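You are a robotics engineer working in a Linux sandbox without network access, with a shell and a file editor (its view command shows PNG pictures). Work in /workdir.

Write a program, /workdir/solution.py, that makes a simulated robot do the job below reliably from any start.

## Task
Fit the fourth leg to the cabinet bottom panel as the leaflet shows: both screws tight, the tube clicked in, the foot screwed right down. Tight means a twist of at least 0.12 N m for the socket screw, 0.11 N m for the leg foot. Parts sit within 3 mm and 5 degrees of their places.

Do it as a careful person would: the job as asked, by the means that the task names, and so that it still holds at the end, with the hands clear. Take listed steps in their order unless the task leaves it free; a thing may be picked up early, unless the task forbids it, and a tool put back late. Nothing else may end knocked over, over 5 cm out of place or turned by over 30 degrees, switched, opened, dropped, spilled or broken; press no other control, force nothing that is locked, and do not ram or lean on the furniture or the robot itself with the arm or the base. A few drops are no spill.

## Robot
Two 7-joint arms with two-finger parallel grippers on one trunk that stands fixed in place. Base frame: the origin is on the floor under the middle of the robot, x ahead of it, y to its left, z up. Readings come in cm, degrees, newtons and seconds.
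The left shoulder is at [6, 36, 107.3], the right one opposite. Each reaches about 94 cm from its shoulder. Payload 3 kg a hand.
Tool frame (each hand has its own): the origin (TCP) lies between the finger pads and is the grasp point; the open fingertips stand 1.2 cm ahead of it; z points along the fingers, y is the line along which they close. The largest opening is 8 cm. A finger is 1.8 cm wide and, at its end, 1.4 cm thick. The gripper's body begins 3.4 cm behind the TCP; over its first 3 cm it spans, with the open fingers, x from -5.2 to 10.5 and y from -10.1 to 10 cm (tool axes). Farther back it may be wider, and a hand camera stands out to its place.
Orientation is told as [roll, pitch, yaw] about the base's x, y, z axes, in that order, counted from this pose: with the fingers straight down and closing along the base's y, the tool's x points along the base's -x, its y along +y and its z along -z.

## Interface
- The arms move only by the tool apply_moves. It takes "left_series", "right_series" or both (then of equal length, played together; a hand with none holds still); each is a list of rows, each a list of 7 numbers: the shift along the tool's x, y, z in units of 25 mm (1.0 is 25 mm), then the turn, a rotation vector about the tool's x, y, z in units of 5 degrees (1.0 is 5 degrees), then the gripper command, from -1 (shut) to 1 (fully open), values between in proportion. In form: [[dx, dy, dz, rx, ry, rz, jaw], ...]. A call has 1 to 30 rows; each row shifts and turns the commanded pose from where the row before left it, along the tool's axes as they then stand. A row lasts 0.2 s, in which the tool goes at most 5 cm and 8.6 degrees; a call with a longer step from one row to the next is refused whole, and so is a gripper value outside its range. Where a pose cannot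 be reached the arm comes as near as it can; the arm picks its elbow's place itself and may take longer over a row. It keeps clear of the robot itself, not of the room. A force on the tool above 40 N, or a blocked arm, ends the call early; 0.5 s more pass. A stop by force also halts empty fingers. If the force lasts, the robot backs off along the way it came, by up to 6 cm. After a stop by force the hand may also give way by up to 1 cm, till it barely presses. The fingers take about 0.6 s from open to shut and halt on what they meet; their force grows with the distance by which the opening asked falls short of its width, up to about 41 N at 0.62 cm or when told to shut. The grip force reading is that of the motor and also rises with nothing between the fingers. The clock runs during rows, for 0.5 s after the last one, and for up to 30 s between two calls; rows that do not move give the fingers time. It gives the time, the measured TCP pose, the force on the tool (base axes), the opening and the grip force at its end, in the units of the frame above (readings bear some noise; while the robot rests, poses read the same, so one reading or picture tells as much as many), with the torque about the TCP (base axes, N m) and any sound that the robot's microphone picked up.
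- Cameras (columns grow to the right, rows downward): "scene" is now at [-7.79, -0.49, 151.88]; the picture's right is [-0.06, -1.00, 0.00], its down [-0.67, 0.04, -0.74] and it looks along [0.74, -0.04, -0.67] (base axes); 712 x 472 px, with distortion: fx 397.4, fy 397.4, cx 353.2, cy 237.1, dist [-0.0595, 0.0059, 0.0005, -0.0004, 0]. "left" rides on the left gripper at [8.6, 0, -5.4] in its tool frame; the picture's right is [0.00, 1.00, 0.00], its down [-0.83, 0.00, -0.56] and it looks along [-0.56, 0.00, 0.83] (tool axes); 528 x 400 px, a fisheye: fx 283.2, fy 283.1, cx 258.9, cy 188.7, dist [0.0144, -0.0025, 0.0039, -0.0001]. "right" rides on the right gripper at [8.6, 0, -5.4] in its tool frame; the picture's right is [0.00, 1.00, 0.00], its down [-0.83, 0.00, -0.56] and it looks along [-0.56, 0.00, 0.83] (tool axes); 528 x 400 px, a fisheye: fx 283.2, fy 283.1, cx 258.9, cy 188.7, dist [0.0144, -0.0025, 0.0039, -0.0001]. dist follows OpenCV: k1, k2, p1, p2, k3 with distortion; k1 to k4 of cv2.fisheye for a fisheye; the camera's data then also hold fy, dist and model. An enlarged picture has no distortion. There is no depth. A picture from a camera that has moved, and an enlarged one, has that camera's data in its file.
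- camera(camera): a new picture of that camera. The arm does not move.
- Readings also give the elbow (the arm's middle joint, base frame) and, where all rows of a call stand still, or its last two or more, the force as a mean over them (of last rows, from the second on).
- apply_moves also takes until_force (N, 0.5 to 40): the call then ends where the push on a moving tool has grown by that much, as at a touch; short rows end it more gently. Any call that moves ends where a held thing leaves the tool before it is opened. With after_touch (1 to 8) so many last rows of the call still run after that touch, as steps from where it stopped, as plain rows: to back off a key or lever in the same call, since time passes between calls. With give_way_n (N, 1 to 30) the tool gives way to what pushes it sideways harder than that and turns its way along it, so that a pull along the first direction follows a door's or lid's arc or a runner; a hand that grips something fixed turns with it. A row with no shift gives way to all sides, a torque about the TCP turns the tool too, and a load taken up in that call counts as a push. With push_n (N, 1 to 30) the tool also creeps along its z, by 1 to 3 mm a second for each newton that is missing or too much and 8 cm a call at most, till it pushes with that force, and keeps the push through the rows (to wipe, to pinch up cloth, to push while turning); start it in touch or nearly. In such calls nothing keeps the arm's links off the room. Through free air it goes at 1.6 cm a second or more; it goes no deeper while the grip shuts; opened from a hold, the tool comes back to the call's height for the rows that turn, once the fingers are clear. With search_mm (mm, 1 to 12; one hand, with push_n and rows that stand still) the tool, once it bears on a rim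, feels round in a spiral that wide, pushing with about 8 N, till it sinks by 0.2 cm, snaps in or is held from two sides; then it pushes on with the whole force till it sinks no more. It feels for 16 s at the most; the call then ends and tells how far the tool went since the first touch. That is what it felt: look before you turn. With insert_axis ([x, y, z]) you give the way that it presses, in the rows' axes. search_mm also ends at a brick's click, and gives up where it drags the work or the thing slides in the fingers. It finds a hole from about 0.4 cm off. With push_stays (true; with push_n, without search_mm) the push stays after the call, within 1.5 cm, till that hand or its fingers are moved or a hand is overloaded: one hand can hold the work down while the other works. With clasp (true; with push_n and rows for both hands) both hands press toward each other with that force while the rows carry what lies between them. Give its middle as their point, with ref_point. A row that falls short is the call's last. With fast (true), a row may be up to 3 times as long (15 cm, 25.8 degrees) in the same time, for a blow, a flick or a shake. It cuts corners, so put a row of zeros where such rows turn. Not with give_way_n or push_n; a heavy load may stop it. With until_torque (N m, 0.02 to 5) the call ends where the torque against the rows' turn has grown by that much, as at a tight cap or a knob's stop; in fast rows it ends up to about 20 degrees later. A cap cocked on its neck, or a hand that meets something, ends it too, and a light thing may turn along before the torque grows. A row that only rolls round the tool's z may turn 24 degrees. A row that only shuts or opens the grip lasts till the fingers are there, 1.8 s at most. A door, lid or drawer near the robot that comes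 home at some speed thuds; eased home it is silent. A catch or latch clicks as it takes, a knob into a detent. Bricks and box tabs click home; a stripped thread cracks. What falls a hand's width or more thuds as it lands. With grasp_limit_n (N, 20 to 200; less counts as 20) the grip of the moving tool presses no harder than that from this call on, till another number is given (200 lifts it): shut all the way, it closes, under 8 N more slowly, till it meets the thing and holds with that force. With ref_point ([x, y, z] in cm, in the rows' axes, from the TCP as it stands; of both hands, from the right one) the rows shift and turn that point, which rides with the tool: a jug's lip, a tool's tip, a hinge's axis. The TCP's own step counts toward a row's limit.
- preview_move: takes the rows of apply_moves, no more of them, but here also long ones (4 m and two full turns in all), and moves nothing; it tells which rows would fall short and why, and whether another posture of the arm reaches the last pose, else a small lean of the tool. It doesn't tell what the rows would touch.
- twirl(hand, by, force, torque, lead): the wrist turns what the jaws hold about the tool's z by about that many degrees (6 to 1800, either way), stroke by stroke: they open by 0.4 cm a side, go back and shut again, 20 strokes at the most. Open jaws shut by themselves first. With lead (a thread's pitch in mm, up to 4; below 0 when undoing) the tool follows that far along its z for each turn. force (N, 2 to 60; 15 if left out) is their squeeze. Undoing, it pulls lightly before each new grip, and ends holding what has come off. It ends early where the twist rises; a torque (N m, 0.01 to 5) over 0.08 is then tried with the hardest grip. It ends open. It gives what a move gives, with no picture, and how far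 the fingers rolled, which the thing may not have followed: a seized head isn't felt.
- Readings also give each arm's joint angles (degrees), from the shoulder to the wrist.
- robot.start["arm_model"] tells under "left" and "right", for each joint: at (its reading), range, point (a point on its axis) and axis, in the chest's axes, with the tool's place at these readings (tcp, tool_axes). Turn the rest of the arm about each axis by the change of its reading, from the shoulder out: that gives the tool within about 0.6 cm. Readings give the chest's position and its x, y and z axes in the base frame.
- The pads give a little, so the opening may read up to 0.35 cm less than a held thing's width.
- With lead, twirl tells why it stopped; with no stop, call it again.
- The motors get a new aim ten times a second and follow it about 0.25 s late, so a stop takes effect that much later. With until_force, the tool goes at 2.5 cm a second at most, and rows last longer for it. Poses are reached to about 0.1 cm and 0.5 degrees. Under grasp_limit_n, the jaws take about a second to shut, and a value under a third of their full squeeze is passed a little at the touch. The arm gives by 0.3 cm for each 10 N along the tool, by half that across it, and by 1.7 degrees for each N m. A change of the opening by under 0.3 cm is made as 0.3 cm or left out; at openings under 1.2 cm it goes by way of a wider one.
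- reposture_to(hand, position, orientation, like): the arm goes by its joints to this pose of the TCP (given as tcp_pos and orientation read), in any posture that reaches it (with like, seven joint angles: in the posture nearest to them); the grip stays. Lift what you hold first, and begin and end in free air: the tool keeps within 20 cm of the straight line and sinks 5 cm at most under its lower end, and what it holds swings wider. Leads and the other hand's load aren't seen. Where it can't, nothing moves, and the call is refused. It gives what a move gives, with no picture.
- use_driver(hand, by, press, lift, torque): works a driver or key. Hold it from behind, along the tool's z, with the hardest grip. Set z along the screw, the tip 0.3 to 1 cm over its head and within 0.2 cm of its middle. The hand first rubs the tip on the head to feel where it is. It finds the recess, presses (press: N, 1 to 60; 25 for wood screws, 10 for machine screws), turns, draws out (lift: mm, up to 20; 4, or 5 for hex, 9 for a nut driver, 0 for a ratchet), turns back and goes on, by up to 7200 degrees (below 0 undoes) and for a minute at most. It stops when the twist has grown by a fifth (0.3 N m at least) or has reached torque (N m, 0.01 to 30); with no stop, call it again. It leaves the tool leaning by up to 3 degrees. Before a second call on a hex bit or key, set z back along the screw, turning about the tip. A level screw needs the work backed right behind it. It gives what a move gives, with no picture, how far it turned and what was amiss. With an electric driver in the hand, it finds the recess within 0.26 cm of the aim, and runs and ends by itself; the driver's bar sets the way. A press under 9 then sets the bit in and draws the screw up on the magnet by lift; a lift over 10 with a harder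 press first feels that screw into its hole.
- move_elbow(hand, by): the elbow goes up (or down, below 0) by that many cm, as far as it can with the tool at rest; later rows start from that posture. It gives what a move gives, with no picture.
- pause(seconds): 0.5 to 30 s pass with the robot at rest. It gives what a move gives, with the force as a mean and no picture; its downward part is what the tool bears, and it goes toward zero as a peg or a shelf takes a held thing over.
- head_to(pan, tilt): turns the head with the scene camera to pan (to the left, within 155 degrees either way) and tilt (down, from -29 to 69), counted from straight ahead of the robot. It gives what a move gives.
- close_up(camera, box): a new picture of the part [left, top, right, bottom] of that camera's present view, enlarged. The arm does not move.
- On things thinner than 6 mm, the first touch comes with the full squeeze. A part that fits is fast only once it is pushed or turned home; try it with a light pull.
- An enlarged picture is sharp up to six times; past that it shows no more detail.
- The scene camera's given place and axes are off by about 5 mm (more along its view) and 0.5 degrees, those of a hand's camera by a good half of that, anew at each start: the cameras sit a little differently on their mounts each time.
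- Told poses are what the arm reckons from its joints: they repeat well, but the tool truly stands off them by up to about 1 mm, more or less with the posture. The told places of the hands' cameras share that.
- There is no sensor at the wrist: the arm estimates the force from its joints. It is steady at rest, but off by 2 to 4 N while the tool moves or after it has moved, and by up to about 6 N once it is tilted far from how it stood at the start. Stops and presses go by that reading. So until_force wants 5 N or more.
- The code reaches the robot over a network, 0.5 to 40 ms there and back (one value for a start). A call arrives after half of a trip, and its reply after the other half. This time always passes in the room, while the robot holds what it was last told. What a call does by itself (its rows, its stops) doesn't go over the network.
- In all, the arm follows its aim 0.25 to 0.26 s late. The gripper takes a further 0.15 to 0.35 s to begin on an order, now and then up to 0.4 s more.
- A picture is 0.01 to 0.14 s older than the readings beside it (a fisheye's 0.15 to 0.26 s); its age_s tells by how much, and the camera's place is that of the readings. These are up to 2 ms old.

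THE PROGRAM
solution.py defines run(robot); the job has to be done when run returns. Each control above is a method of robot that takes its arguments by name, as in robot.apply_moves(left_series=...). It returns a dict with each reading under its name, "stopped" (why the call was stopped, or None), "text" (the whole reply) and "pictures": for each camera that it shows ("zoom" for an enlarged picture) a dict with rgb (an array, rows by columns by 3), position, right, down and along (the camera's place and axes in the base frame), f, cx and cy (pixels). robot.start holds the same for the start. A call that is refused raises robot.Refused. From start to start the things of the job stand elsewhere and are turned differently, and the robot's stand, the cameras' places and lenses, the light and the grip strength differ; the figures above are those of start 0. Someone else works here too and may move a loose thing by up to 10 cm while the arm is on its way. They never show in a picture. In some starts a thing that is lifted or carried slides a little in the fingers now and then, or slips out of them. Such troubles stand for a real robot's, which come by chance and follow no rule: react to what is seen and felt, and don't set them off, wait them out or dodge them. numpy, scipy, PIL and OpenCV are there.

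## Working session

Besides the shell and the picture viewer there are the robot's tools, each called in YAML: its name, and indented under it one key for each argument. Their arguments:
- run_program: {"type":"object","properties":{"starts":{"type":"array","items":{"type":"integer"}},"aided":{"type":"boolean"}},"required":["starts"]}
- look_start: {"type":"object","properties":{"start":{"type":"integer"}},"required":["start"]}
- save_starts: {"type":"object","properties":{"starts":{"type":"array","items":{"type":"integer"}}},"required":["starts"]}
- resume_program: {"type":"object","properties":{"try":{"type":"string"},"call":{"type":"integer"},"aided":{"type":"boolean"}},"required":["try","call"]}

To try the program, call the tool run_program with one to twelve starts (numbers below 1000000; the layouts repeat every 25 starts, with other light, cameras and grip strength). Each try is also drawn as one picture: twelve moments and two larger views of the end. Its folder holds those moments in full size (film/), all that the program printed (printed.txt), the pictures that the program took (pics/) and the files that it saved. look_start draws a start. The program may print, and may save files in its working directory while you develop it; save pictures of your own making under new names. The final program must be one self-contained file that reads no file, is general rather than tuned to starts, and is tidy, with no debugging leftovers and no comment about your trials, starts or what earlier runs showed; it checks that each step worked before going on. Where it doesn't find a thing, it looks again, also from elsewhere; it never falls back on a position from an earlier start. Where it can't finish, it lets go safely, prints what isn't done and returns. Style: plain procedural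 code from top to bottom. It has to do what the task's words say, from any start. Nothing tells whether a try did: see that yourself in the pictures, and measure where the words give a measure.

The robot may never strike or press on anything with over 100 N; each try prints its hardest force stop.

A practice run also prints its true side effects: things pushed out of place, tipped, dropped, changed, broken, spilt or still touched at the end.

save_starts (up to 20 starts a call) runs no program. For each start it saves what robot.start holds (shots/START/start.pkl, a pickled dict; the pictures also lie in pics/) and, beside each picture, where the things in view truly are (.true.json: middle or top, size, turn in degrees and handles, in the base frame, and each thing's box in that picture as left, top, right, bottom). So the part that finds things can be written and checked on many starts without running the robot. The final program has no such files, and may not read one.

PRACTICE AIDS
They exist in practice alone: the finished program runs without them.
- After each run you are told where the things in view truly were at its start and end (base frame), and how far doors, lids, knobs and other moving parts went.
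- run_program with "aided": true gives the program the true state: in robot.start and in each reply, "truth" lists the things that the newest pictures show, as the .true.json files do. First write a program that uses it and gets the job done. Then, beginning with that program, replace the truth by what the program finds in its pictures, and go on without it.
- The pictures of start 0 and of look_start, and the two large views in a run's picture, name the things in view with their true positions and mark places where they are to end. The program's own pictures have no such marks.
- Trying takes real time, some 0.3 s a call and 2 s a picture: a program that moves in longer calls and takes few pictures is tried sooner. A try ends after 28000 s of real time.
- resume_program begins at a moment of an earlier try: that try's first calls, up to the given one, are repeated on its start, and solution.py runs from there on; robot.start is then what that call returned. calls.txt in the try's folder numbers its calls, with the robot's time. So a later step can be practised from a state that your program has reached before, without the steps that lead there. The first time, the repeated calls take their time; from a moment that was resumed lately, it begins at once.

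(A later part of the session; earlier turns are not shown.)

run_program:
  starts: [109,111,112,113,114,115,116,117,118,119,120,121]
  aided: true

```text
start 109: the program ran to its end; ended at 780 s after 453 calls; force stops 0; side effects: none; picture: runs/031_start109/film.png
truly, at the start (base frame, cm): cabinet bottom panel middle [82.6, 17.6, 80.1], turned 82.0 degrees; leg socket middle [72.5, -11.8, 77.8], turned -100.0 degrees; socket screw middle [81.1, -7.4, 77.2], turned 87.0 degrees; socket screw middle [80.8, -12.4, 77.2], turned 87.0 degrees; leg tube middle [77.9, -22.0, 75.7], turned -53.0 degrees; leg foot middle [60.4, -17.6, 76.0], turned 50.0 degrees; leg parts block middle [71.4, -17.7, 75.5], turned -100.0 degrees; electric cross screwdriver middle [89.4, -14.0, 89.9], turned -90.0 degrees; cross screwdriver middle [60.9, 28.4, 75.5], turned -98.0 degrees; way bar (green end pushed in: it drives in; red: o middle [88.9, -14.0, 84.8], slid to 0.5 (shut -0.5, open 0.5); screw block middle [80.9, -9.9, 75.5], turned -93.0 degrees; electric cross screwdriver shaft middle [89.5, -14.0, 79.5], turned to 0.0 degrees (shut 0.0, open 360.0); tool block middle [89.5, -14.0, 77.5], turned -90.0 degrees
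truly, at the end (base frame, cm): cabinet bottom panel middle [82.2, 18.4, 80.1], turned 82.0 degrees; leg socket middle [92.9, 29.0, 76.7], turned -99.0 degrees; socket screw middle [92.4, 25.7, 75.7], turned 168.0 degrees; socket screw middle [93.4, 32.3, 75.7], turned 169.0 degrees; leg tube middle [92.9, 29.1, 80.2], turned -82.0 degrees; leg foot middle [92.9, 29.1, 84.2], turned 72.0 degrees; cross screwdriver middle [60.3, 28.4, 75.5], turned -97.0 degrees
truly, parts that move: way bar (green end pushed in: it drives in; red: o slides from -5 (shut) to 5 (open) mm: 5 at the start, 5 to 5 on the way, 5 at the end; electric cross screwdriver shaft turns from 0 (shut) to 360 (open) degrees: 0 at the start, -4465.9 to 0 on the way, -4465.9 at the end
[119] Trouble: no hand can move the screw block
[388] Trouble: the foot is not screwed right down on a fast tube
[453] The leg is fitted.

start 111: the program ran to its end; ended at 203 s after 96 calls; force stops 0; side effects: none; picture: runs/031_start111/film.png
truly, at the start (base frame, cm): cabinet bottom panel middle [82.2, 23.7, 80.1], turned -85.0 degrees; leg socket middle [68.2, -12.5, 77.8], turned -102.0 degrees; socket screw middle [78.4, -11.2, 77.2], turned 72.0 degrees; leg tube middle [83.0, -27.2, 75.7], turned -94.0 degrees; leg foot middle [71.6, -29.4, 75.8], turned -23.0 degrees; leg parts block middle [67.0, -18.3, 75.5], turned -102.0 degrees; cross screwdriver middle [61.6, 26.5, 75.5], turned -95.0 degrees; electric cross screwdriver middle [89.4, -14.0, 89.9], turned -90.0 degrees; screw block middle [79.1, -8.9, 75.5], turned -108.0 degrees; way bar (green end pushed in: it drives in; red: o middle [88.9, -14.0, 84.8], slid to 0.5 (shut -0.5, open 0.5); tool block middle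 [89.5, -14.0, 77.5], turned -90.0 degrees
truly, at the end (base frame, cm): cabinet bottom panel middle [82.2, 23.7, 80.1], turned -85.0 degrees; leg socket middle [74.3, 11.0, 76.7], turned -84.0 degrees; socket screw middle [79.9, -6.5, 77.2], turned 72.0 degrees; socket screw middle [78.4, -11.2, 77.2], turned 72.0 degrees; leg tube middle [83.0, -27.2, 75.7], turned -94.0 degrees; leg foot middle [71.6, -29.4, 75.8], turned -23.0 degrees
truly, parts that move: way bar (green end pushed in: it drives in; red: o slides from -5 (shut) to 5 (open) mm: 5 at the start, 5 to 5 on the way, 5 at the end; electric cross screwdriver shaft turns from 0 (shut) to 360 (open) degrees: 0 at the start, 0 to 0 on the way, 0 at the end
[72] Trouble: no hand can move the screw block
[76] Trouble: no hand can move the screw block
[77] Trouble: no hand can move the screw block
[78] Trouble: no hand can move the screw block
[79] Trouble: no hand can move the screw block
[96] Not done: stand the screws in their holes; drive the screws; click the tube in; stand the foot on its thread; screw the foot down

start 112: the program ran to its end; ended at 1925 s after 406 calls; force stops 0; side effects: none; picture: runs/031_start112/film.png
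truly, at the start (base frame, cm): cabinet bottom panel middle [83.4, 22.9, 80.1], turned -99.0 degrees; leg socket middle [64.2, -12.8, 77.8], turned -102.0 degrees; socket screw middle [78.2, -3.7, 77.2], turned 77.0 degrees; socket screw middle [77.0, -8.6, 77.2], turned 77.0 degrees; leg tube middle [79.5, -18.9, 75.7], turned 38.0 degrees; leg foot middle [75.4, -27.3, 76.0], turned -168.0 degrees; leg parts block middle [62.9, -18.6, 75.5], turned -102.0 degrees; electric cross screwdriver middle [89.4, -14.0, 89.9], turned -90.0 degrees; cross screwdriver middle [60.8, 31.8, 75.5], turned -80.0 degrees; way bar (green end pushed in: it drives in; red: o middle [88.9, -14.0, 84.8], slid to 0.5 (shut -0.5, open 0.5); screw block middle [77.6, -6.1, 75.5], turned -103.0 degrees; electric cross screwdriver shaft middle [89.5, -14.0, 79.5], turned to 0.0 degrees (shut 0.0, open 360.0); tool block middle [89.5, -14.0, 77.5], turned -90.0 degrees
truly, at the end (base frame, cm): cabinet bottom panel middle [83.5, 22.9, 80.1], turned -99.0 degrees; leg socket middle [72.8, 12.4, 76.7], turned -99.0 degrees; socket screw middle [72.3, 9.1, 75.7], turned 139.0 degrees; socket screw middle [73.3, 15.7, 75.7], turned 141.0 degrees; leg tube middle [72.8, 12.4, 80.3], turned 159.0 degrees; leg foot middle [72.8, 12.4, 84.3], turned 78.0 degrees; cross screwdriver middle [60.8, 31.8, 75.5], turned -80.0 degrees
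truly, parts that move: way bar (green end pushed in: it drives in; red: o slides from -5 (shut) to 5 (open) mm: 5 at the start, 5 to 5 on the way, 5 at the end; electric cross screwdriver shaft turns from 0 (shut) to 360 (open) degrees: 0 at the start, -4402.6 to 0 on the way, -4402.6 at the end
[326] Trouble: the foot is not screwed right down on a fast tube
[346] Trouble: the foot is not screwed right down on a fast tube
[366] Trouble: the foot is not screwed right down on a fast tube
[385] Trouble: the foot is not screwed right down on a fast tube
[404] Trouble: the foot is not screwed right down on a fast tube
[406] Not done: screw the foot down

start 113: the program ran to its end; ended at 1862 s after 404 calls; force stops 0; side effects: none; picture: runs/031_start113/film.png
truly, at the start (base frame, cm): cabinet bottom panel middle [83.9, 24.2, 80.1], turned -80.0 degrees; leg socket middle [64.3, -4.6, 77.8], turned -100.0 degrees; socket screw middle [76.7, -1.3, 77.2], turned 78.0 degrees; socket screw middle [75.6, -6.2, 77.2], turned 78.0 degrees; leg tube middle [79.1, -28.4, 75.7], turned 25.0 degrees; leg foot middle [58.0, -13.0, 76.1], turned -63.0 degrees; cross screwdriver middle [62.1, 19.7, 75.5], turned -94.0 degrees; leg parts block middle [63.2, -10.5, 75.5], turned -100.0 degrees; electric cross screwdriver middle [89.4, -14.0, 89.9], turned -90.0 degrees; screw block middle [76.1, -3.7, 75.5], turned -102.0 degrees; way bar (green end pushed in: it drives in; red: o middle [88.9, -14.0, 84.8], slid to 0.5 (shut -0.5, open 0.5)
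truly, at the end (base frame, cm): cabinet bottom panel middle [83.7, 24.3, 80.1], turned -80.0 degrees; leg socket middle [76.9, 10.9, 76.7], turned -80.0 degrees; socket screw middle [76.3, 14.2, 75.7], turned 116.0 degrees; socket screw middle [77.5, 7.6, 75.7], turned 124.0 degrees; leg tube middle [76.9, 11.0, 80.3], turned -73.0 degrees; leg foot middle [76.9, 11.0, 84.3], turned -130.0 degrees
truly, parts that move: way bar (green end pushed in: it drives in; red: o slides from -5 (shut) to 5 (open) mm: 5 at the start, 5 to 5 on the way, 5 at the end; electric cross screwdriver shaft turns from 0 (shut) to 360 (open) degrees: 0 at the start, -4356.9 to 0 on the way, -4356.9 at the end
[240] Trouble: the tube has been moved
[322] Trouble: the foot is not screwed right down on a fast tube
[343] Trouble: the foot is not screwed right down on a fast tube
[362] Trouble: the foot is not screwed right down on a fast tube
[381] Trouble: the foot is not screwed right down on a fast tube
[402] Trouble: the foot is not screwed right down on a fast tube
[404] Not done: screw the foot down

start 114: the program ran to its end; ended at 576 s after 355 calls; force stops 0; side effects: none; picture: runs/031_start114/film.png
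truly, at the start (base frame, cm): cabinet bottom panel middle [83.7, 18.3, 80.1], turned -86.0 degrees; leg socket middle [62.0, -12.5, 77.8], turned -69.0 degrees; socket screw middle [78.3, -7.1, 77.2], turned 81.0 degrees; socket screw middle [77.4, -12.0, 77.2], turned 81.0 degrees; leg tube middle [76.6, -23.5, 75.7], turned -143.0 degrees; leg foot middle [64.1, -32.0, 76.0], turned 17.0 degrees; cross screwdriver middle [60.9, 20.4, 75.5], turned -86.0 degrees; leg parts block middle [64.1, -18.1, 75.5], turned -69.0 degrees; electric cross screwdriver middle [89.4, -14.0, 89.9], turned -90.0 degrees; screw block middle [77.9, -9.5, 75.5], turned -99.0 degrees; way bar (green end pushed in: it drives in; red: o middle [88.9, -14.0, 84.8], slid to 0.5 (shut -0.5, open 0.5); electric cross screwdriver shaft middle [89.5, -14.0, 79.5], turned to 0.0 degrees (shut 0.0, open 360.0); tool block middle [89.5, -14.0, 77.5], turned -90.0 degrees
truly, at the end (base frame, cm): cabinet bottom panel middle [83.8, 18.2, 80.1], turned -86.0 degrees; leg socket middle [75.7, 5.5, 76.7], turned -86.0 degrees; socket screw middle [75.4, 8.9, 75.7], turned 154.0 degrees; socket screw middle [75.9, 2.3, 75.7], turned -166.0 degrees; leg tube middle [75.7, 5.6, 80.1], turned -1.0 degrees; leg foot middle [75.7, 5.6, 84.2], turned 18.0 degrees
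truly, parts that move: way bar (green end pushed in: it drives in; red: o slides from -5 (shut) to 5 (open) mm: 5 at the start, 5 to 5 on the way, 5 at the end; electric cross screwdriver shaft turns from 0 (shut) to 360 (open) degrees: 0 at the start, -4328 to 0 on the way, -4328 at the end
[258] Trouble: the right hand did not get hold of the tube
[355] The leg is fitted.

start 115: the program ran to its end; ended at 231 s after 200 calls; force stops 0; side effects: none; picture: runs/031_start115/film.png
truly, at the start (base frame, cm): cabinet bottom panel middle [82.0, 24.9, 80.1], turned 91.0 degrees; leg socket middle [68.9, -6.3, 77.8], turned -94.0 degrees; socket screw middle [79.7, -2.5, 77.2], turned 78.0 degrees; socket screw middle [78.7, -7.4, 77.2], turned 78.0 degrees; leg tube middle [80.7, -15.9, 77.7], turned 59.0 degrees; leg foot middle [72.9, -19.9, 75.8], turned -156.0 degrees; cross screwdriver middle [59.1, 30.1, 75.5], turned -92.0 degrees; leg parts block middle [68.4, -12.3, 75.5], turned -94.0 degrees; electric cross screwdriver middle [89.4, -14.0, 89.9], turned -90.0 degrees; way bar (green end pushed in: it drives in; red: o middle [88.9, -14.0, 84.8], slid to 0.5 (shut -0.5, open 0.5); screw block middle [79.2, -4.9, 75.5], turned -102.0 degrees; electric cross screwdriver shaft middle [89.5, -14.0, 79.5], turned to 0.0 degrees (shut 0.0, open 360.0); tool block middle [89.5, -14.0, 77.5], turned -90.0 degrees
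truly, at the end (base frame, cm): cabinet bottom panel middle [81.4, 25.3, 80.1], turned 91.0 degrees; leg socket middle [89.2, 36.5, 77.6], turned -89.0 degrees; socket screw middle [78.7, -7.4, 77.2], turned 78.0 degrees; leg tube middle [80.7, -15.9, 77.7], turned 59.0 degrees; leg foot middle [72.9, -19.9, 75.8], turned -156.0 degrees; cross screwdriver middle [59.4, 30.3, 75.5], turned -80.0 degrees
truly, parts that move: way bar (green end pushed in: it drives in; red: o slides from -5 (shut) to 5 (open) mm: 5 at the start, 5 to 5 on the way, 5 at the end; electric cross screwdriver shaft turns from 0 (shut) to 360 (open) degrees: 0 at the start, 0 to 0 on the way, 0 at the end
[80] Trouble: the socket slipped out of the left hand
[103] Trouble: the socket is not to be found
[125] Trouble: the socket is not to be found
[147] Trouble: the socket is not to be found
[169] Trouble: the socket is not to be found
[200] Not done: seat the socket; stand the screws in their holes; drive the screws; click the tube in; stand the foot on its thread; screw the foot down

start 116: the program ran to its end; ended at 294 s after 237 calls; force stops 0; side effects: none; picture: runs/031_start116/film.png
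truly, at the start (base frame, cm): cabinet bottom panel middle [84.4, 19.3, 80.1], turned 99.0 degrees; leg socket middle [64.8, -12.1, 77.8], turned -100.0 degrees; socket screw middle [80.6, -7.3, 77.2], turned 116.0 degrees; socket screw middle [82.8, -11.8, 77.2], turned 116.0 degrees; leg tube middle [80.5, -41.6, 75.7], turned 145.0 degrees; leg foot middle [69.4, -42.4, 76.0], turned 93.0 degrees; leg parts block middle [63.8, -18.1, 75.5], turned -100.0 degrees; electric cross screwdriver middle [89.4, -24.0, 89.9], turned -90.0 degrees; cross screwdriver middle [61.8, 9.4, 75.5], turned -91.0 degrees; way bar (green end pushed in: it drives in; red: o middle [88.9, -24.0, 84.8], slid to 0.5 (shut -0.5, open 0.5); screw block middle [81.7, -9.6, 75.5], turned -64.0 degrees; electric cross screwdriver shaft middle [89.5, -24.0, 79.5], turned to 0.0 degrees (shut 0.0, open 360.0); tool block middle [89.5, -24.0, 77.5], turned -90.0 degrees
truly, at the end (base frame, cm): cabinet bottom panel middle [84.1, 20.1, 80.1], turned 100.0 degrees; leg socket middle [86.4, 30.8, 77.6], turned -76.0 degrees; socket screw middle [80.6, -7.3, 77.2], turned 116.0 degrees; socket screw middle [82.8, -11.8, 77.2], turned 116.0 degrees; leg tube middle [80.5, -41.6, 75.7], turned 145.0 degrees; leg foot middle [69.4, -42.4, 76.0], turned 93.0 degrees
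truly, parts that move: way bar (green end pushed in: it drives in; red: o slides from -5 (shut) to 5 (open) mm: 5 at the start, 5 to 5 on the way, 5 at the end; electric cross screwdriver shaft turns from 0 (shut) to 360 (open) degrees: 0 at the start, 0 to 0 on the way, 0 at the end
[23] Trouble: the screwdriver slipped out of the right hand
[87] Trouble: the socket slipped out of the left hand
[110] Trouble: the socket is not to be found
[132] Trouble: the socket is not to be found
[154] Trouble: the socket is not to be found
[161] Trouble: the socket is not where it was
[186] Trouble: the screwdriver slipped out of the right hand
[199] Trouble: no hand can move the screwdriver
[215] Trouble: the screwdriver slipped out of the right hand
[237] Not done: seat the socket; stand the screws in their holes; drive the screws; click the tube in; stand the foot on its thread; screw the foot down

start 117: the program ran to its end; ended at 2001 s after 487 calls; force stops 0; side effects: none; picture: runs/031_start117/film.png
truly, at the start (base frame, cm): cabinet bottom panel middle [82.1, 17.4, 80.1], turned -97.0 degrees; leg socket middle [67.6, -19.6, 77.8], turned -103.0 degrees; socket screw middle [79.5, -11.2, 77.2], turned 100.0 degrees; socket screw middle [80.4, -16.2, 77.2], turned 100.0 degrees; leg tube middle [82.6, -31.2, 75.7], turned 169.0 degrees; leg foot middle [64.7, -39.2, 75.8], turned 25.0 degrees; cross screwdriver middle [61.6, 22.0, 75.5], turned -96.0 degrees; leg parts block middle [66.2, -25.5, 75.5], turned -103.0 degrees; electric cross screwdriver middle [89.4, -19.0, 89.9], turned -90.0 degrees; way bar (green end pushed in: it drives in; red: o middle [88.9, -19.0, 84.8], slid to 0.5 (shut -0.5, open 0.5)
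truly, at the end (base frame, cm): cabinet bottom panel middle [82.0, 17.3, 80.1], turned -97.0 degrees; leg socket middle [71.7, 6.4, 76.7], turned -97.0 degrees; socket screw middle [71.3, 3.2, 75.7], turned 159.0 degrees; socket screw middle [72.1, 9.7, 75.7], turned 160.0 degrees; leg tube middle [71.6, 6.4, 80.3], turned -122.0 degrees; leg foot middle [71.6, 6.4, 84.3], turned 17.0 degrees
truly, parts that move: way bar (green end pushed in: it drives in; red: o slides from -5 (shut) to 5 (open) mm: 5 at the start, 5 to 5 on the way, 5 at the end; electric cross screwdriver shaft turns from 0 (shut) to 360 (open) degrees: 0 at the start, -7349.1 to 0 on the way, -7349.1 at the end
[241] Trouble: the right hand did not get hold of the tube
[330] Trouble: the foot slipped out of the right hand
[390] Trouble: the foot is not screwed right down on a fast tube
[409] Trouble: the foot is not screwed right down on a fast tube
[430] Trouble: the foot is not screwed right down on a fast tube
[449] Trouble: the foot is not screwed right down on a fast tube
[468] Trouble: the foot is not screwed right down on a fast tube
[487] Not done: screw the foot down

start 118: the program ran to its end; ended at 725 s after 297 calls; force stops 0; side effects: none; picture: runs/031_start118/film.png
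truly, at the start (base frame, cm): cabinet bottom panel middle [84.0, 18.5, 80.1], turned -100.0 degrees; leg socket middle [62.2, -9.7, 77.8], turned -80.0 degrees; socket screw middle [74.6, -6.6, 77.2], turned 91.0 degrees; socket screw middle [74.7, -11.6, 77.2], turned 91.0 degrees; leg tube middle [72.5, -26.3, 75.7], turned -129.0 degrees; leg foot middle [66.2, -29.1, 76.0], turned 83.0 degrees; cross screwdriver middle [60.3, 20.6, 75.5], turned -87.0 degrees; leg parts block middle [63.2, -15.6, 75.5], turned -80.0 degrees; screw block middle [74.6, -9.1, 75.5], turned -89.0 degrees; electric cross screwdriver middle [89.4, -19.0, 89.9], turned -90.0 degrees; way bar (green end pushed in: it drives in; red: o middle [88.9, -19.0, 84.8], slid to 0.5 (shut -0.5, open 0.5)
truly, at the end (base frame, cm): cabinet bottom panel middle [84.0, 18.5, 80.1], turned -100.0 degrees; leg socket middle [73.0, 8.2, 76.7], turned 80.0 degrees; socket screw middle [72.5, 4.9, 76.9], turned 128.0 degrees; socket screw middle [73.6, 11.4, 75.7], turned -154.0 degrees; leg tube middle [72.5, -26.3, 75.7], turned -129.0 degrees; leg foot middle [66.2, -29.1, 76.0], turned 83.0 degrees
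truly, parts that move: way bar (green end pushed in: it drives in; red: o slides from -5 (shut) to 5 (open) mm: 5 at the start, 5 to 5 on the way, 5 at the end; electric cross screwdriver shaft turns from 0 (shut) to 360 (open) degrees: 0 at the start, -25651.8 to 0 on the way, -25651.7 at the end
[202] Trouble: the first screw was not driven home: the bit has found no recess
[218] Trouble: the first screw was not driven home: it turns freely and follows no thread
[235] Trouble: the first screw was not driven home: the bit has found no recess
[252] Trouble: the first screw was not driven home: it turns freely and follows no thread
[270] Trouble: the first screw was not driven home: the bit has found no recess
[297] Not done: drive the screws; click the tube in; stand the foot on its thread; screw the foot down

start 119: the program ran to its end; ended at 646 s after 384 calls; force stops 0; side effects: none; picture: runs/031_start119/film.png
truly, at the start (base frame, cm): cabinet bottom panel middle [83.3, 22.7, 80.1], turned 81.0 degrees; leg socket middle [69.0, -11.0, 77.8], turned -90.0 degrees; socket screw middle [78.2, -3.1, 77.2], turned 83.0 degrees; socket screw middle [77.6, -8.0, 77.2], turned 83.0 degrees; leg tube middle [79.9, -16.0, 75.7], turned -30.0 degrees; leg foot middle [61.0, -28.4, 76.0], turned -122.0 degrees; cross screwdriver middle [62.3, 36.3, 75.5], turned -92.0 degrees; leg parts block middle [69.0, -17.0, 75.5], turned -90.0 degrees; screw block middle [77.9, -5.6, 75.5], turned -97.0 degrees; electric cross screwdriver middle [89.4, -14.0, 89.9], turned -90.0 degrees; way bar (green end pushed in: it drives in; red: o middle [88.9, -14.0, 84.8], slid to 0.5 (shut -0.5, open 0.5); electric cross screwdriver shaft middle [89.5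, -14.0, 79.5], turned to 0.0 degrees (shut 0.0, open 360.0); tool block middle [89.5, -14.0, 77.5], turned -90.0 degrees
truly, at the end (base frame, cm): cabinet bottom panel middle [82.7, 22.2, 80.1], turned 80.0 degrees; leg socket middle [93.8, 32.3, 76.7], turned -101.0 degrees; socket screw middle [94.4, 35.6, 75.7], turned 136.0 degrees; socket screw middle [93.2, 29.1, 75.7], turned -176.0 degrees; leg tube middle [93.8, 32.3, 80.2], turned -93.0 degrees; leg foot middle [93.8, 32.3, 84.2], turned 164.0 degrees; cross screwdriver middle [62.3, 36.5, 75.5], turned -93.0 degrees
truly, parts that move: way bar (green end pushed in: it drives in; red: o slides from -5 (shut) to 5 (open) mm: 5 at the start, 5 to 5 on the way, 5 at the end; electric cross screwdriver shaft turns from 0 (shut) to 360 (open) degrees: 0 at the start, -4286.4 to 0 on the way, -4286.4 at the end
[384] The leg is fitted.

start 120: the program ran to its end; ended at 531 s after 320 calls; force stops 0; side effects: none; picture: runs/031_start120/film.png
truly, at the start (base frame, cm): cabinet bottom panel middle [83.9, 28.4, 80.1], turned -93.0 degrees; leg socket middle [65.1, -3.1, 77.8], turned -94.0 degrees; socket screw middle [78.2, -1.2, 77.2], turned 86.0 degrees; leg tube middle [79.5, -10.3, 75.7], turned 23.0 degrees; leg foot middle [58.3, -21.0, 75.8], turned 85.0 degrees; cross screwdriver middle [60.4, 33.1, 75.5], turned -90.0 degrees; leg parts block middle [64.7, -9.1, 75.5], turned -94.0 degrees; screw block middle [78.4, 1.3, 75.5], turned -94.0 degrees; electric cross screwdriver middle [89.4, -4.0, 89.9], turned -90.0 degrees; way bar (green end pushed in: it drives in; red: o middle [88.9, -4.0, 84.8], slid to 0.5 (shut -0.5, open 0.5); electric cross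 screwdriver shaft middle [89.5, -4.0, 79.5], turned to 0.0 degrees (shut 0.0, open 360.0)
truly, at the end (base frame, cm): cabinet bottom panel middle [84.0, 28.3, 80.1], turned -93.0 degrees; leg socket middle [74.3, 16.9, 76.7], turned -93.0 degrees; socket screw middle [74.1, 13.6, 75.7], turned -179.0 degrees; leg tube middle [74.3, 16.9, 80.1], turned -52.0 degrees; leg foot middle [74.3, 16.9, 84.2], turned 88.0 degrees; cross screwdriver middle [60.4, 33.1, 75.5], turned -90.0 degrees
truly, parts that move: way bar (green end pushed in: it drives in; red: o slides from -5 (shut) to 5 (open) mm: 5 at the start, 5 to 5 on the way, 5 at the end; electric cross screwdriver shaft turns from 0 (shut) to 360 (open) degrees: 0 at the start, -4307.2 to 0 on the way, -4307.2 at the end
[320] The leg is fitted.

start 121: the program ran to its end; ended at 1909 s after 393 calls; force stops 0; side effects: none; picture: runs/031_start121/film.png
truly, at the start (base frame, cm): cabinet bottom panel middle [84.1, 30.2, 80.1], turned -89.0 degrees; leg socket middle [67.9, -5.7, 77.8], turned -87.0 degrees; socket screw middle [81.1, 6.1, 77.2], turned 70.0 degrees; socket screw middle [79.4, 1.4, 77.2], turned 70.0 degrees; leg tube middle [80.1, -15.7, 75.7], turned -63.0 degrees; leg foot middle [62.0, -18.1, 75.9], turned -64.0 degrees; electric cross screwdriver middle [89.4, -9.0, 89.9], turned -90.0 degrees; leg parts block middle [68.2, -11.7, 75.5], turned -87.0 degrees; way bar (green end pushed in: it drives in; red: o middle [88.9, -9.0, 84.8], slid to 0.5 (shut -0.5, open 0.5); cross screwdriver middle [62.9, 41.1, 75.5], turned -100.0 degrees; screw block middle [80.2, 3.7, 75.5], turned -110.0 degrees; tool block middle [89.5, -9.0, 77.5], turned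 -90.0 degrees
truly, at the end (base frame, cm): cabinet bottom panel middle [84.0, 30.2, 80.1], turned -90.0 degrees; leg socket middle [75.1, 18.1, 76.7], turned -90.0 degrees; socket screw middle [75.1, 21.5, 75.7], turned 134.0 degrees; leg tube middle [75.1, 18.1, 80.3], turned 156.0 degrees; leg foot middle [75.1, 18.1, 84.3], turned -159.0 degrees; cross screwdriver middle [62.9, 41.1, 75.5], turned -100.0 degrees
truly, parts that move: way bar (green end pushed in: it drives in; red: o slides from -5 (shut) to 5 (open) mm: 5 at the start, 5 to 5 on the way, 5 at the end; electric cross screwdriver shaft turns from 0 (shut) to 360 (open) degrees: 0 at the start, -4384.2 to 0 on the way, -4384.2 at the end
[313] Trouble: the foot is not screwed right down on a fast tube
[333] Trouble: the foot is not screwed right down on a fast tube
[352] Trouble: the foot is not screwed right down on a fast tube
[372] Trouble: the foot is not screwed right down on a fast tube
[391] Trouble: the foot is not screwed right down on a fast tube
[393] Not done: screw the foot down
```

```bash
cd /workdir; for s in 109 112 113 114 117 119 120 121; do echo == $s; grep -h "screw_foot twirl\|screw_foot>press_home\|click_tube>press_home" runs/031_start$s/log.txt | head -6 | sed 's/screw_foot//; s/stopped in row.*|heard/|heard/' | cut -c1-210; done
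```

```text
== 109
353 t525 click_tube>press_home  L [80.73 40.54 81.62] [  0   1 -88] F[0 0 5] w3.22 j[ -2   0  53 -92] |stopped: |heard: snap
383 t611  twirl L [80.74 40.62 86.46] [   1    1 -108] F[1 0 1] w6.52 j[  13  -12   56 -106] |fingers rolled: 800.0
384 t663  twirl L [80.64 40.69 85.96] [  1   0 -45] F[ 0 -1  1] w5.1 j[  4  -4  55 -46] |stopped: it has come off its thread and is still held |heard: pop |fingers rolled: 657.0
386 t669 >press_home  L [80.76 40.69 85.97] [  1   0 -45] F[1 1 4] w5.07 j[  4  -4  55 -47] |stopped: stopped in row 20 (left hand): the force on the tool changed by as much as was asked; the commanded pose now
401 t713  twirl L [80.73 40.69 85.92] [  0   0 -20] F[ 2  0 -1] w6.5 j[ -2   1  56 -24] |stopped: it turns too hard, or the strokes slip, at about 0.98 N m |fingers rolled: 14.0
== 112
271 t378 click_tube>press_home  L [72.98 12.22 82.62] [  0   0 -59] F[ 0 -1  3] w3.3 j[  6  -5  47 -37] |stopped: |heard: snap
321 t490  twirl L [72.83 12.38 86.41] [   1    0 -108] F[ 2  0 -2] w6.53 j[ 20 -17  50 -79] |fingers rolled: 800.0
322 t531  twirl L [72.9  12.4  85.91] [  0   1 131] F[0 0 1] w5.12 j[  40  -36   55 -191] |stopped: it has come off its thread and is still held |heard: pop |fingers rolled: 660.0
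324 t536 >press_home  L [73.01 12.28 86.  ] [  0   1 131] F[0 0 5] w5.08 j[  40  -36   55 -191] |stopped: stopped in row 18 (left hand): the force on the tool changed by as much as was asked; the commanded pose
339 t605  twirl L [72.74 12.36 86.02] [  0   1 174] F[ 1  0 -2] w6.5 j[  38  -34   55 -148] |fingers rolled: 800.0
340 t666  twirl L [72.74 12.41 86.11] [  0  -1 -86] F[ 0 -1 -3] w6.5 j[ 17 -14  50 -59] |fingers rolled: 800.0
== 113
289 t389 click_tube>press_home  L [77.13 10.77 82.18] [  0   0 -64] F[3 1 3] w3.33 j[-12  12  56 -50] |stopped: |heard: snap
317 t460  twirl L [77.05 10.93 86.59] [  0   0 148] F[ 0  0 -1] w6.5 j[  28  -26   61 -181] |fingers rolled: 800.0
318 t509  twirl L [76.92 10.89 86.04] [   0    1 -148] F[ 1  0 -1] w5.12 j[  21  -21   58 -118] |stopped: it has come off its thread and is still held |heard: pop |fingers rolled: 655.0
320 t514 >press_home  L [77.04 10.87 86.17] [   0    2 -148] F[0 0 3] w5.1 j[  21  -21   58 -118] |stopped: stopped in row 20 (left hand): the force on the tool changed by as much as was asked; the commanded po
336 t582  twirl L [76.98 11.   86.16] [  0   1 175] F[ 0  0 -1] w6.5 j[  30  -29   60 -152] |fingers rolled: 800.0
337 t641  twirl L [76.81 10.98 86.17] [  0   0 -86] F[ 1  0 -1] w6.5 j[ 13 -12  57 -60] |fingers rolled: 800.0
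== 114
304 t404 click_tube>press_home  L [75.67  5.31 82.29] [   0    2 -116] F[-1 -3  3] w3.23 j[-10   8  56 -95] |stopped: |heard: snap
350 t515  twirl L [75.78  5.56 86.47] [   0    1 -172] F[ 1  1 -1] w6.49 j[  22  -21   60 -138] |fingers rolled: 800.0
351 t570  twirl L [75.71  5.57 85.95] [  1   0 -45] F[-1  1 -2] w5.1 j[  4  -5  58 -19] |stopped: it has come off its thread and is still held |fingers rolled: 653.0
== 117
289 t409 click_tube>press_home  L [71.76  6.26 81.73] [  0   1 -88] F[-1  1  2] w3.22 j[  8  -8  50 -59] |stopped: |heard: snap
385 t582  twirl L [71.72  6.37 86.57] [  -1    0 -114] F[0 0 0] w6.5 j[ 21 -19  55 -80] |fingers rolled: 800.0
386 t622  twirl L [71.75  6.38 86.02] [ -1  -1 125] F[ 0  0 -1] w5.1 j[  39  -37   59 -192] |stopped: it has come off its thread and is still held |heard: pop |fingers rolled: 660.0
388 t627 >press_home  L [71.81  6.29 86.13] [  0   0 125] F[0 0 4] w5.08 j[  39  -37   58 -192] |stopped: stopped in row 19 (left hand): the force on the tool changed by as much as was asked; the commanded pose
402 t694  twirl L [71.69  6.42 85.98] [  0   1 174] F[ 0  0 -1] w6.5 j[  36  -34   56 -144] |fingers rolled: 800.0
403 t753  twirl L [71.58  6.51 86.04] [  1   0 -86] F[0 0 0] w6.5 j[ 16 -15  52 -54] |fingers rolled: 800.0
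== 119
304 t423 click_tube>press_home  L [80.67 43.38 82.78] [  0  -1 -90] F[-1  2  3] w3.32 j[ 10  -9  55 -92] |stopped: |heard: snap
351 t530  twirl L [80.58 43.36 86.71] [   1    1 -174] F[0 0 0] w6.51 j[  31  -28   60 -167] |fingers rolled: 800.0
352 t603  twirl L [80.6  43.37 86.39] [-1  0 42] F[1 0 1] w6.51 j[-9  9 56 32] |stopped: it turns too hard, or the strokes slip, at about 0.75 N m |fingers rolled: 683.0
== 120
270 t364 click_tube>press_home  L [74.39 16.9  82.9 ] [ -1   0 -64] F[-1 -2  3] w3.29 j[ -3   4  48 -51] |stopped: |heard: snap
315 t467  twirl L [74.29 16.94 86.46] [ -1   0 135] F[2 0 1] w6.49 j[  34  -32   55 -192] |fingers rolled: 800.0
316 t525  twirl L [74.3  16.95 86.  ] [  1   0 -89] F[2 0 0] w5.12 j[ 14 -14  49 -66] |stopped: it has come off its thread and is still held |fingers rolled: 644.0
== 121
279 t387 click_tube>press_home  L [75.28 17.99 81.92] [  0   1 -60] F[-1 -5  2] w3.22 j[ -8   8  49 -50] |stopped: |heard: snap
308 t480  twirl L [75.21 18.07 86.73] [  0   0 -50] F[-1  1  0] w6.51 j[  5  -4  52 -33] |fingers rolled: 800.0
309 t520  twirl L [75.12 18.03 86.35] [  -1    0 -171] F[0 0 0] w5.11 j[  28  -26   55 -142] |stopped: it has come off its thread and is still held |heard: pop |fingers rolled: 660.0
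311 t526 >press_home  L [75.28 17.97 86.49] [  -1    1 -171] F[-1  1  3] w5.07 j[  28  -26   54 -142] |stopped: stopped in row 19 (left hand): the force on the tool changed by as much as was asked; the commande
326 t594  twirl L [75.06 18.04 86.16] [  0   0 174] F[-1 -2  0] w6.51 j[  34  -32   55 -155] |fingers rolled: 800.0
327 t654  twirl L [75.06 18.01 86.15] [  0   1 -86] F[-2  0 -1] w6.51 j[ 15 -14  53 -64] |fingers rolled: 800.0
```

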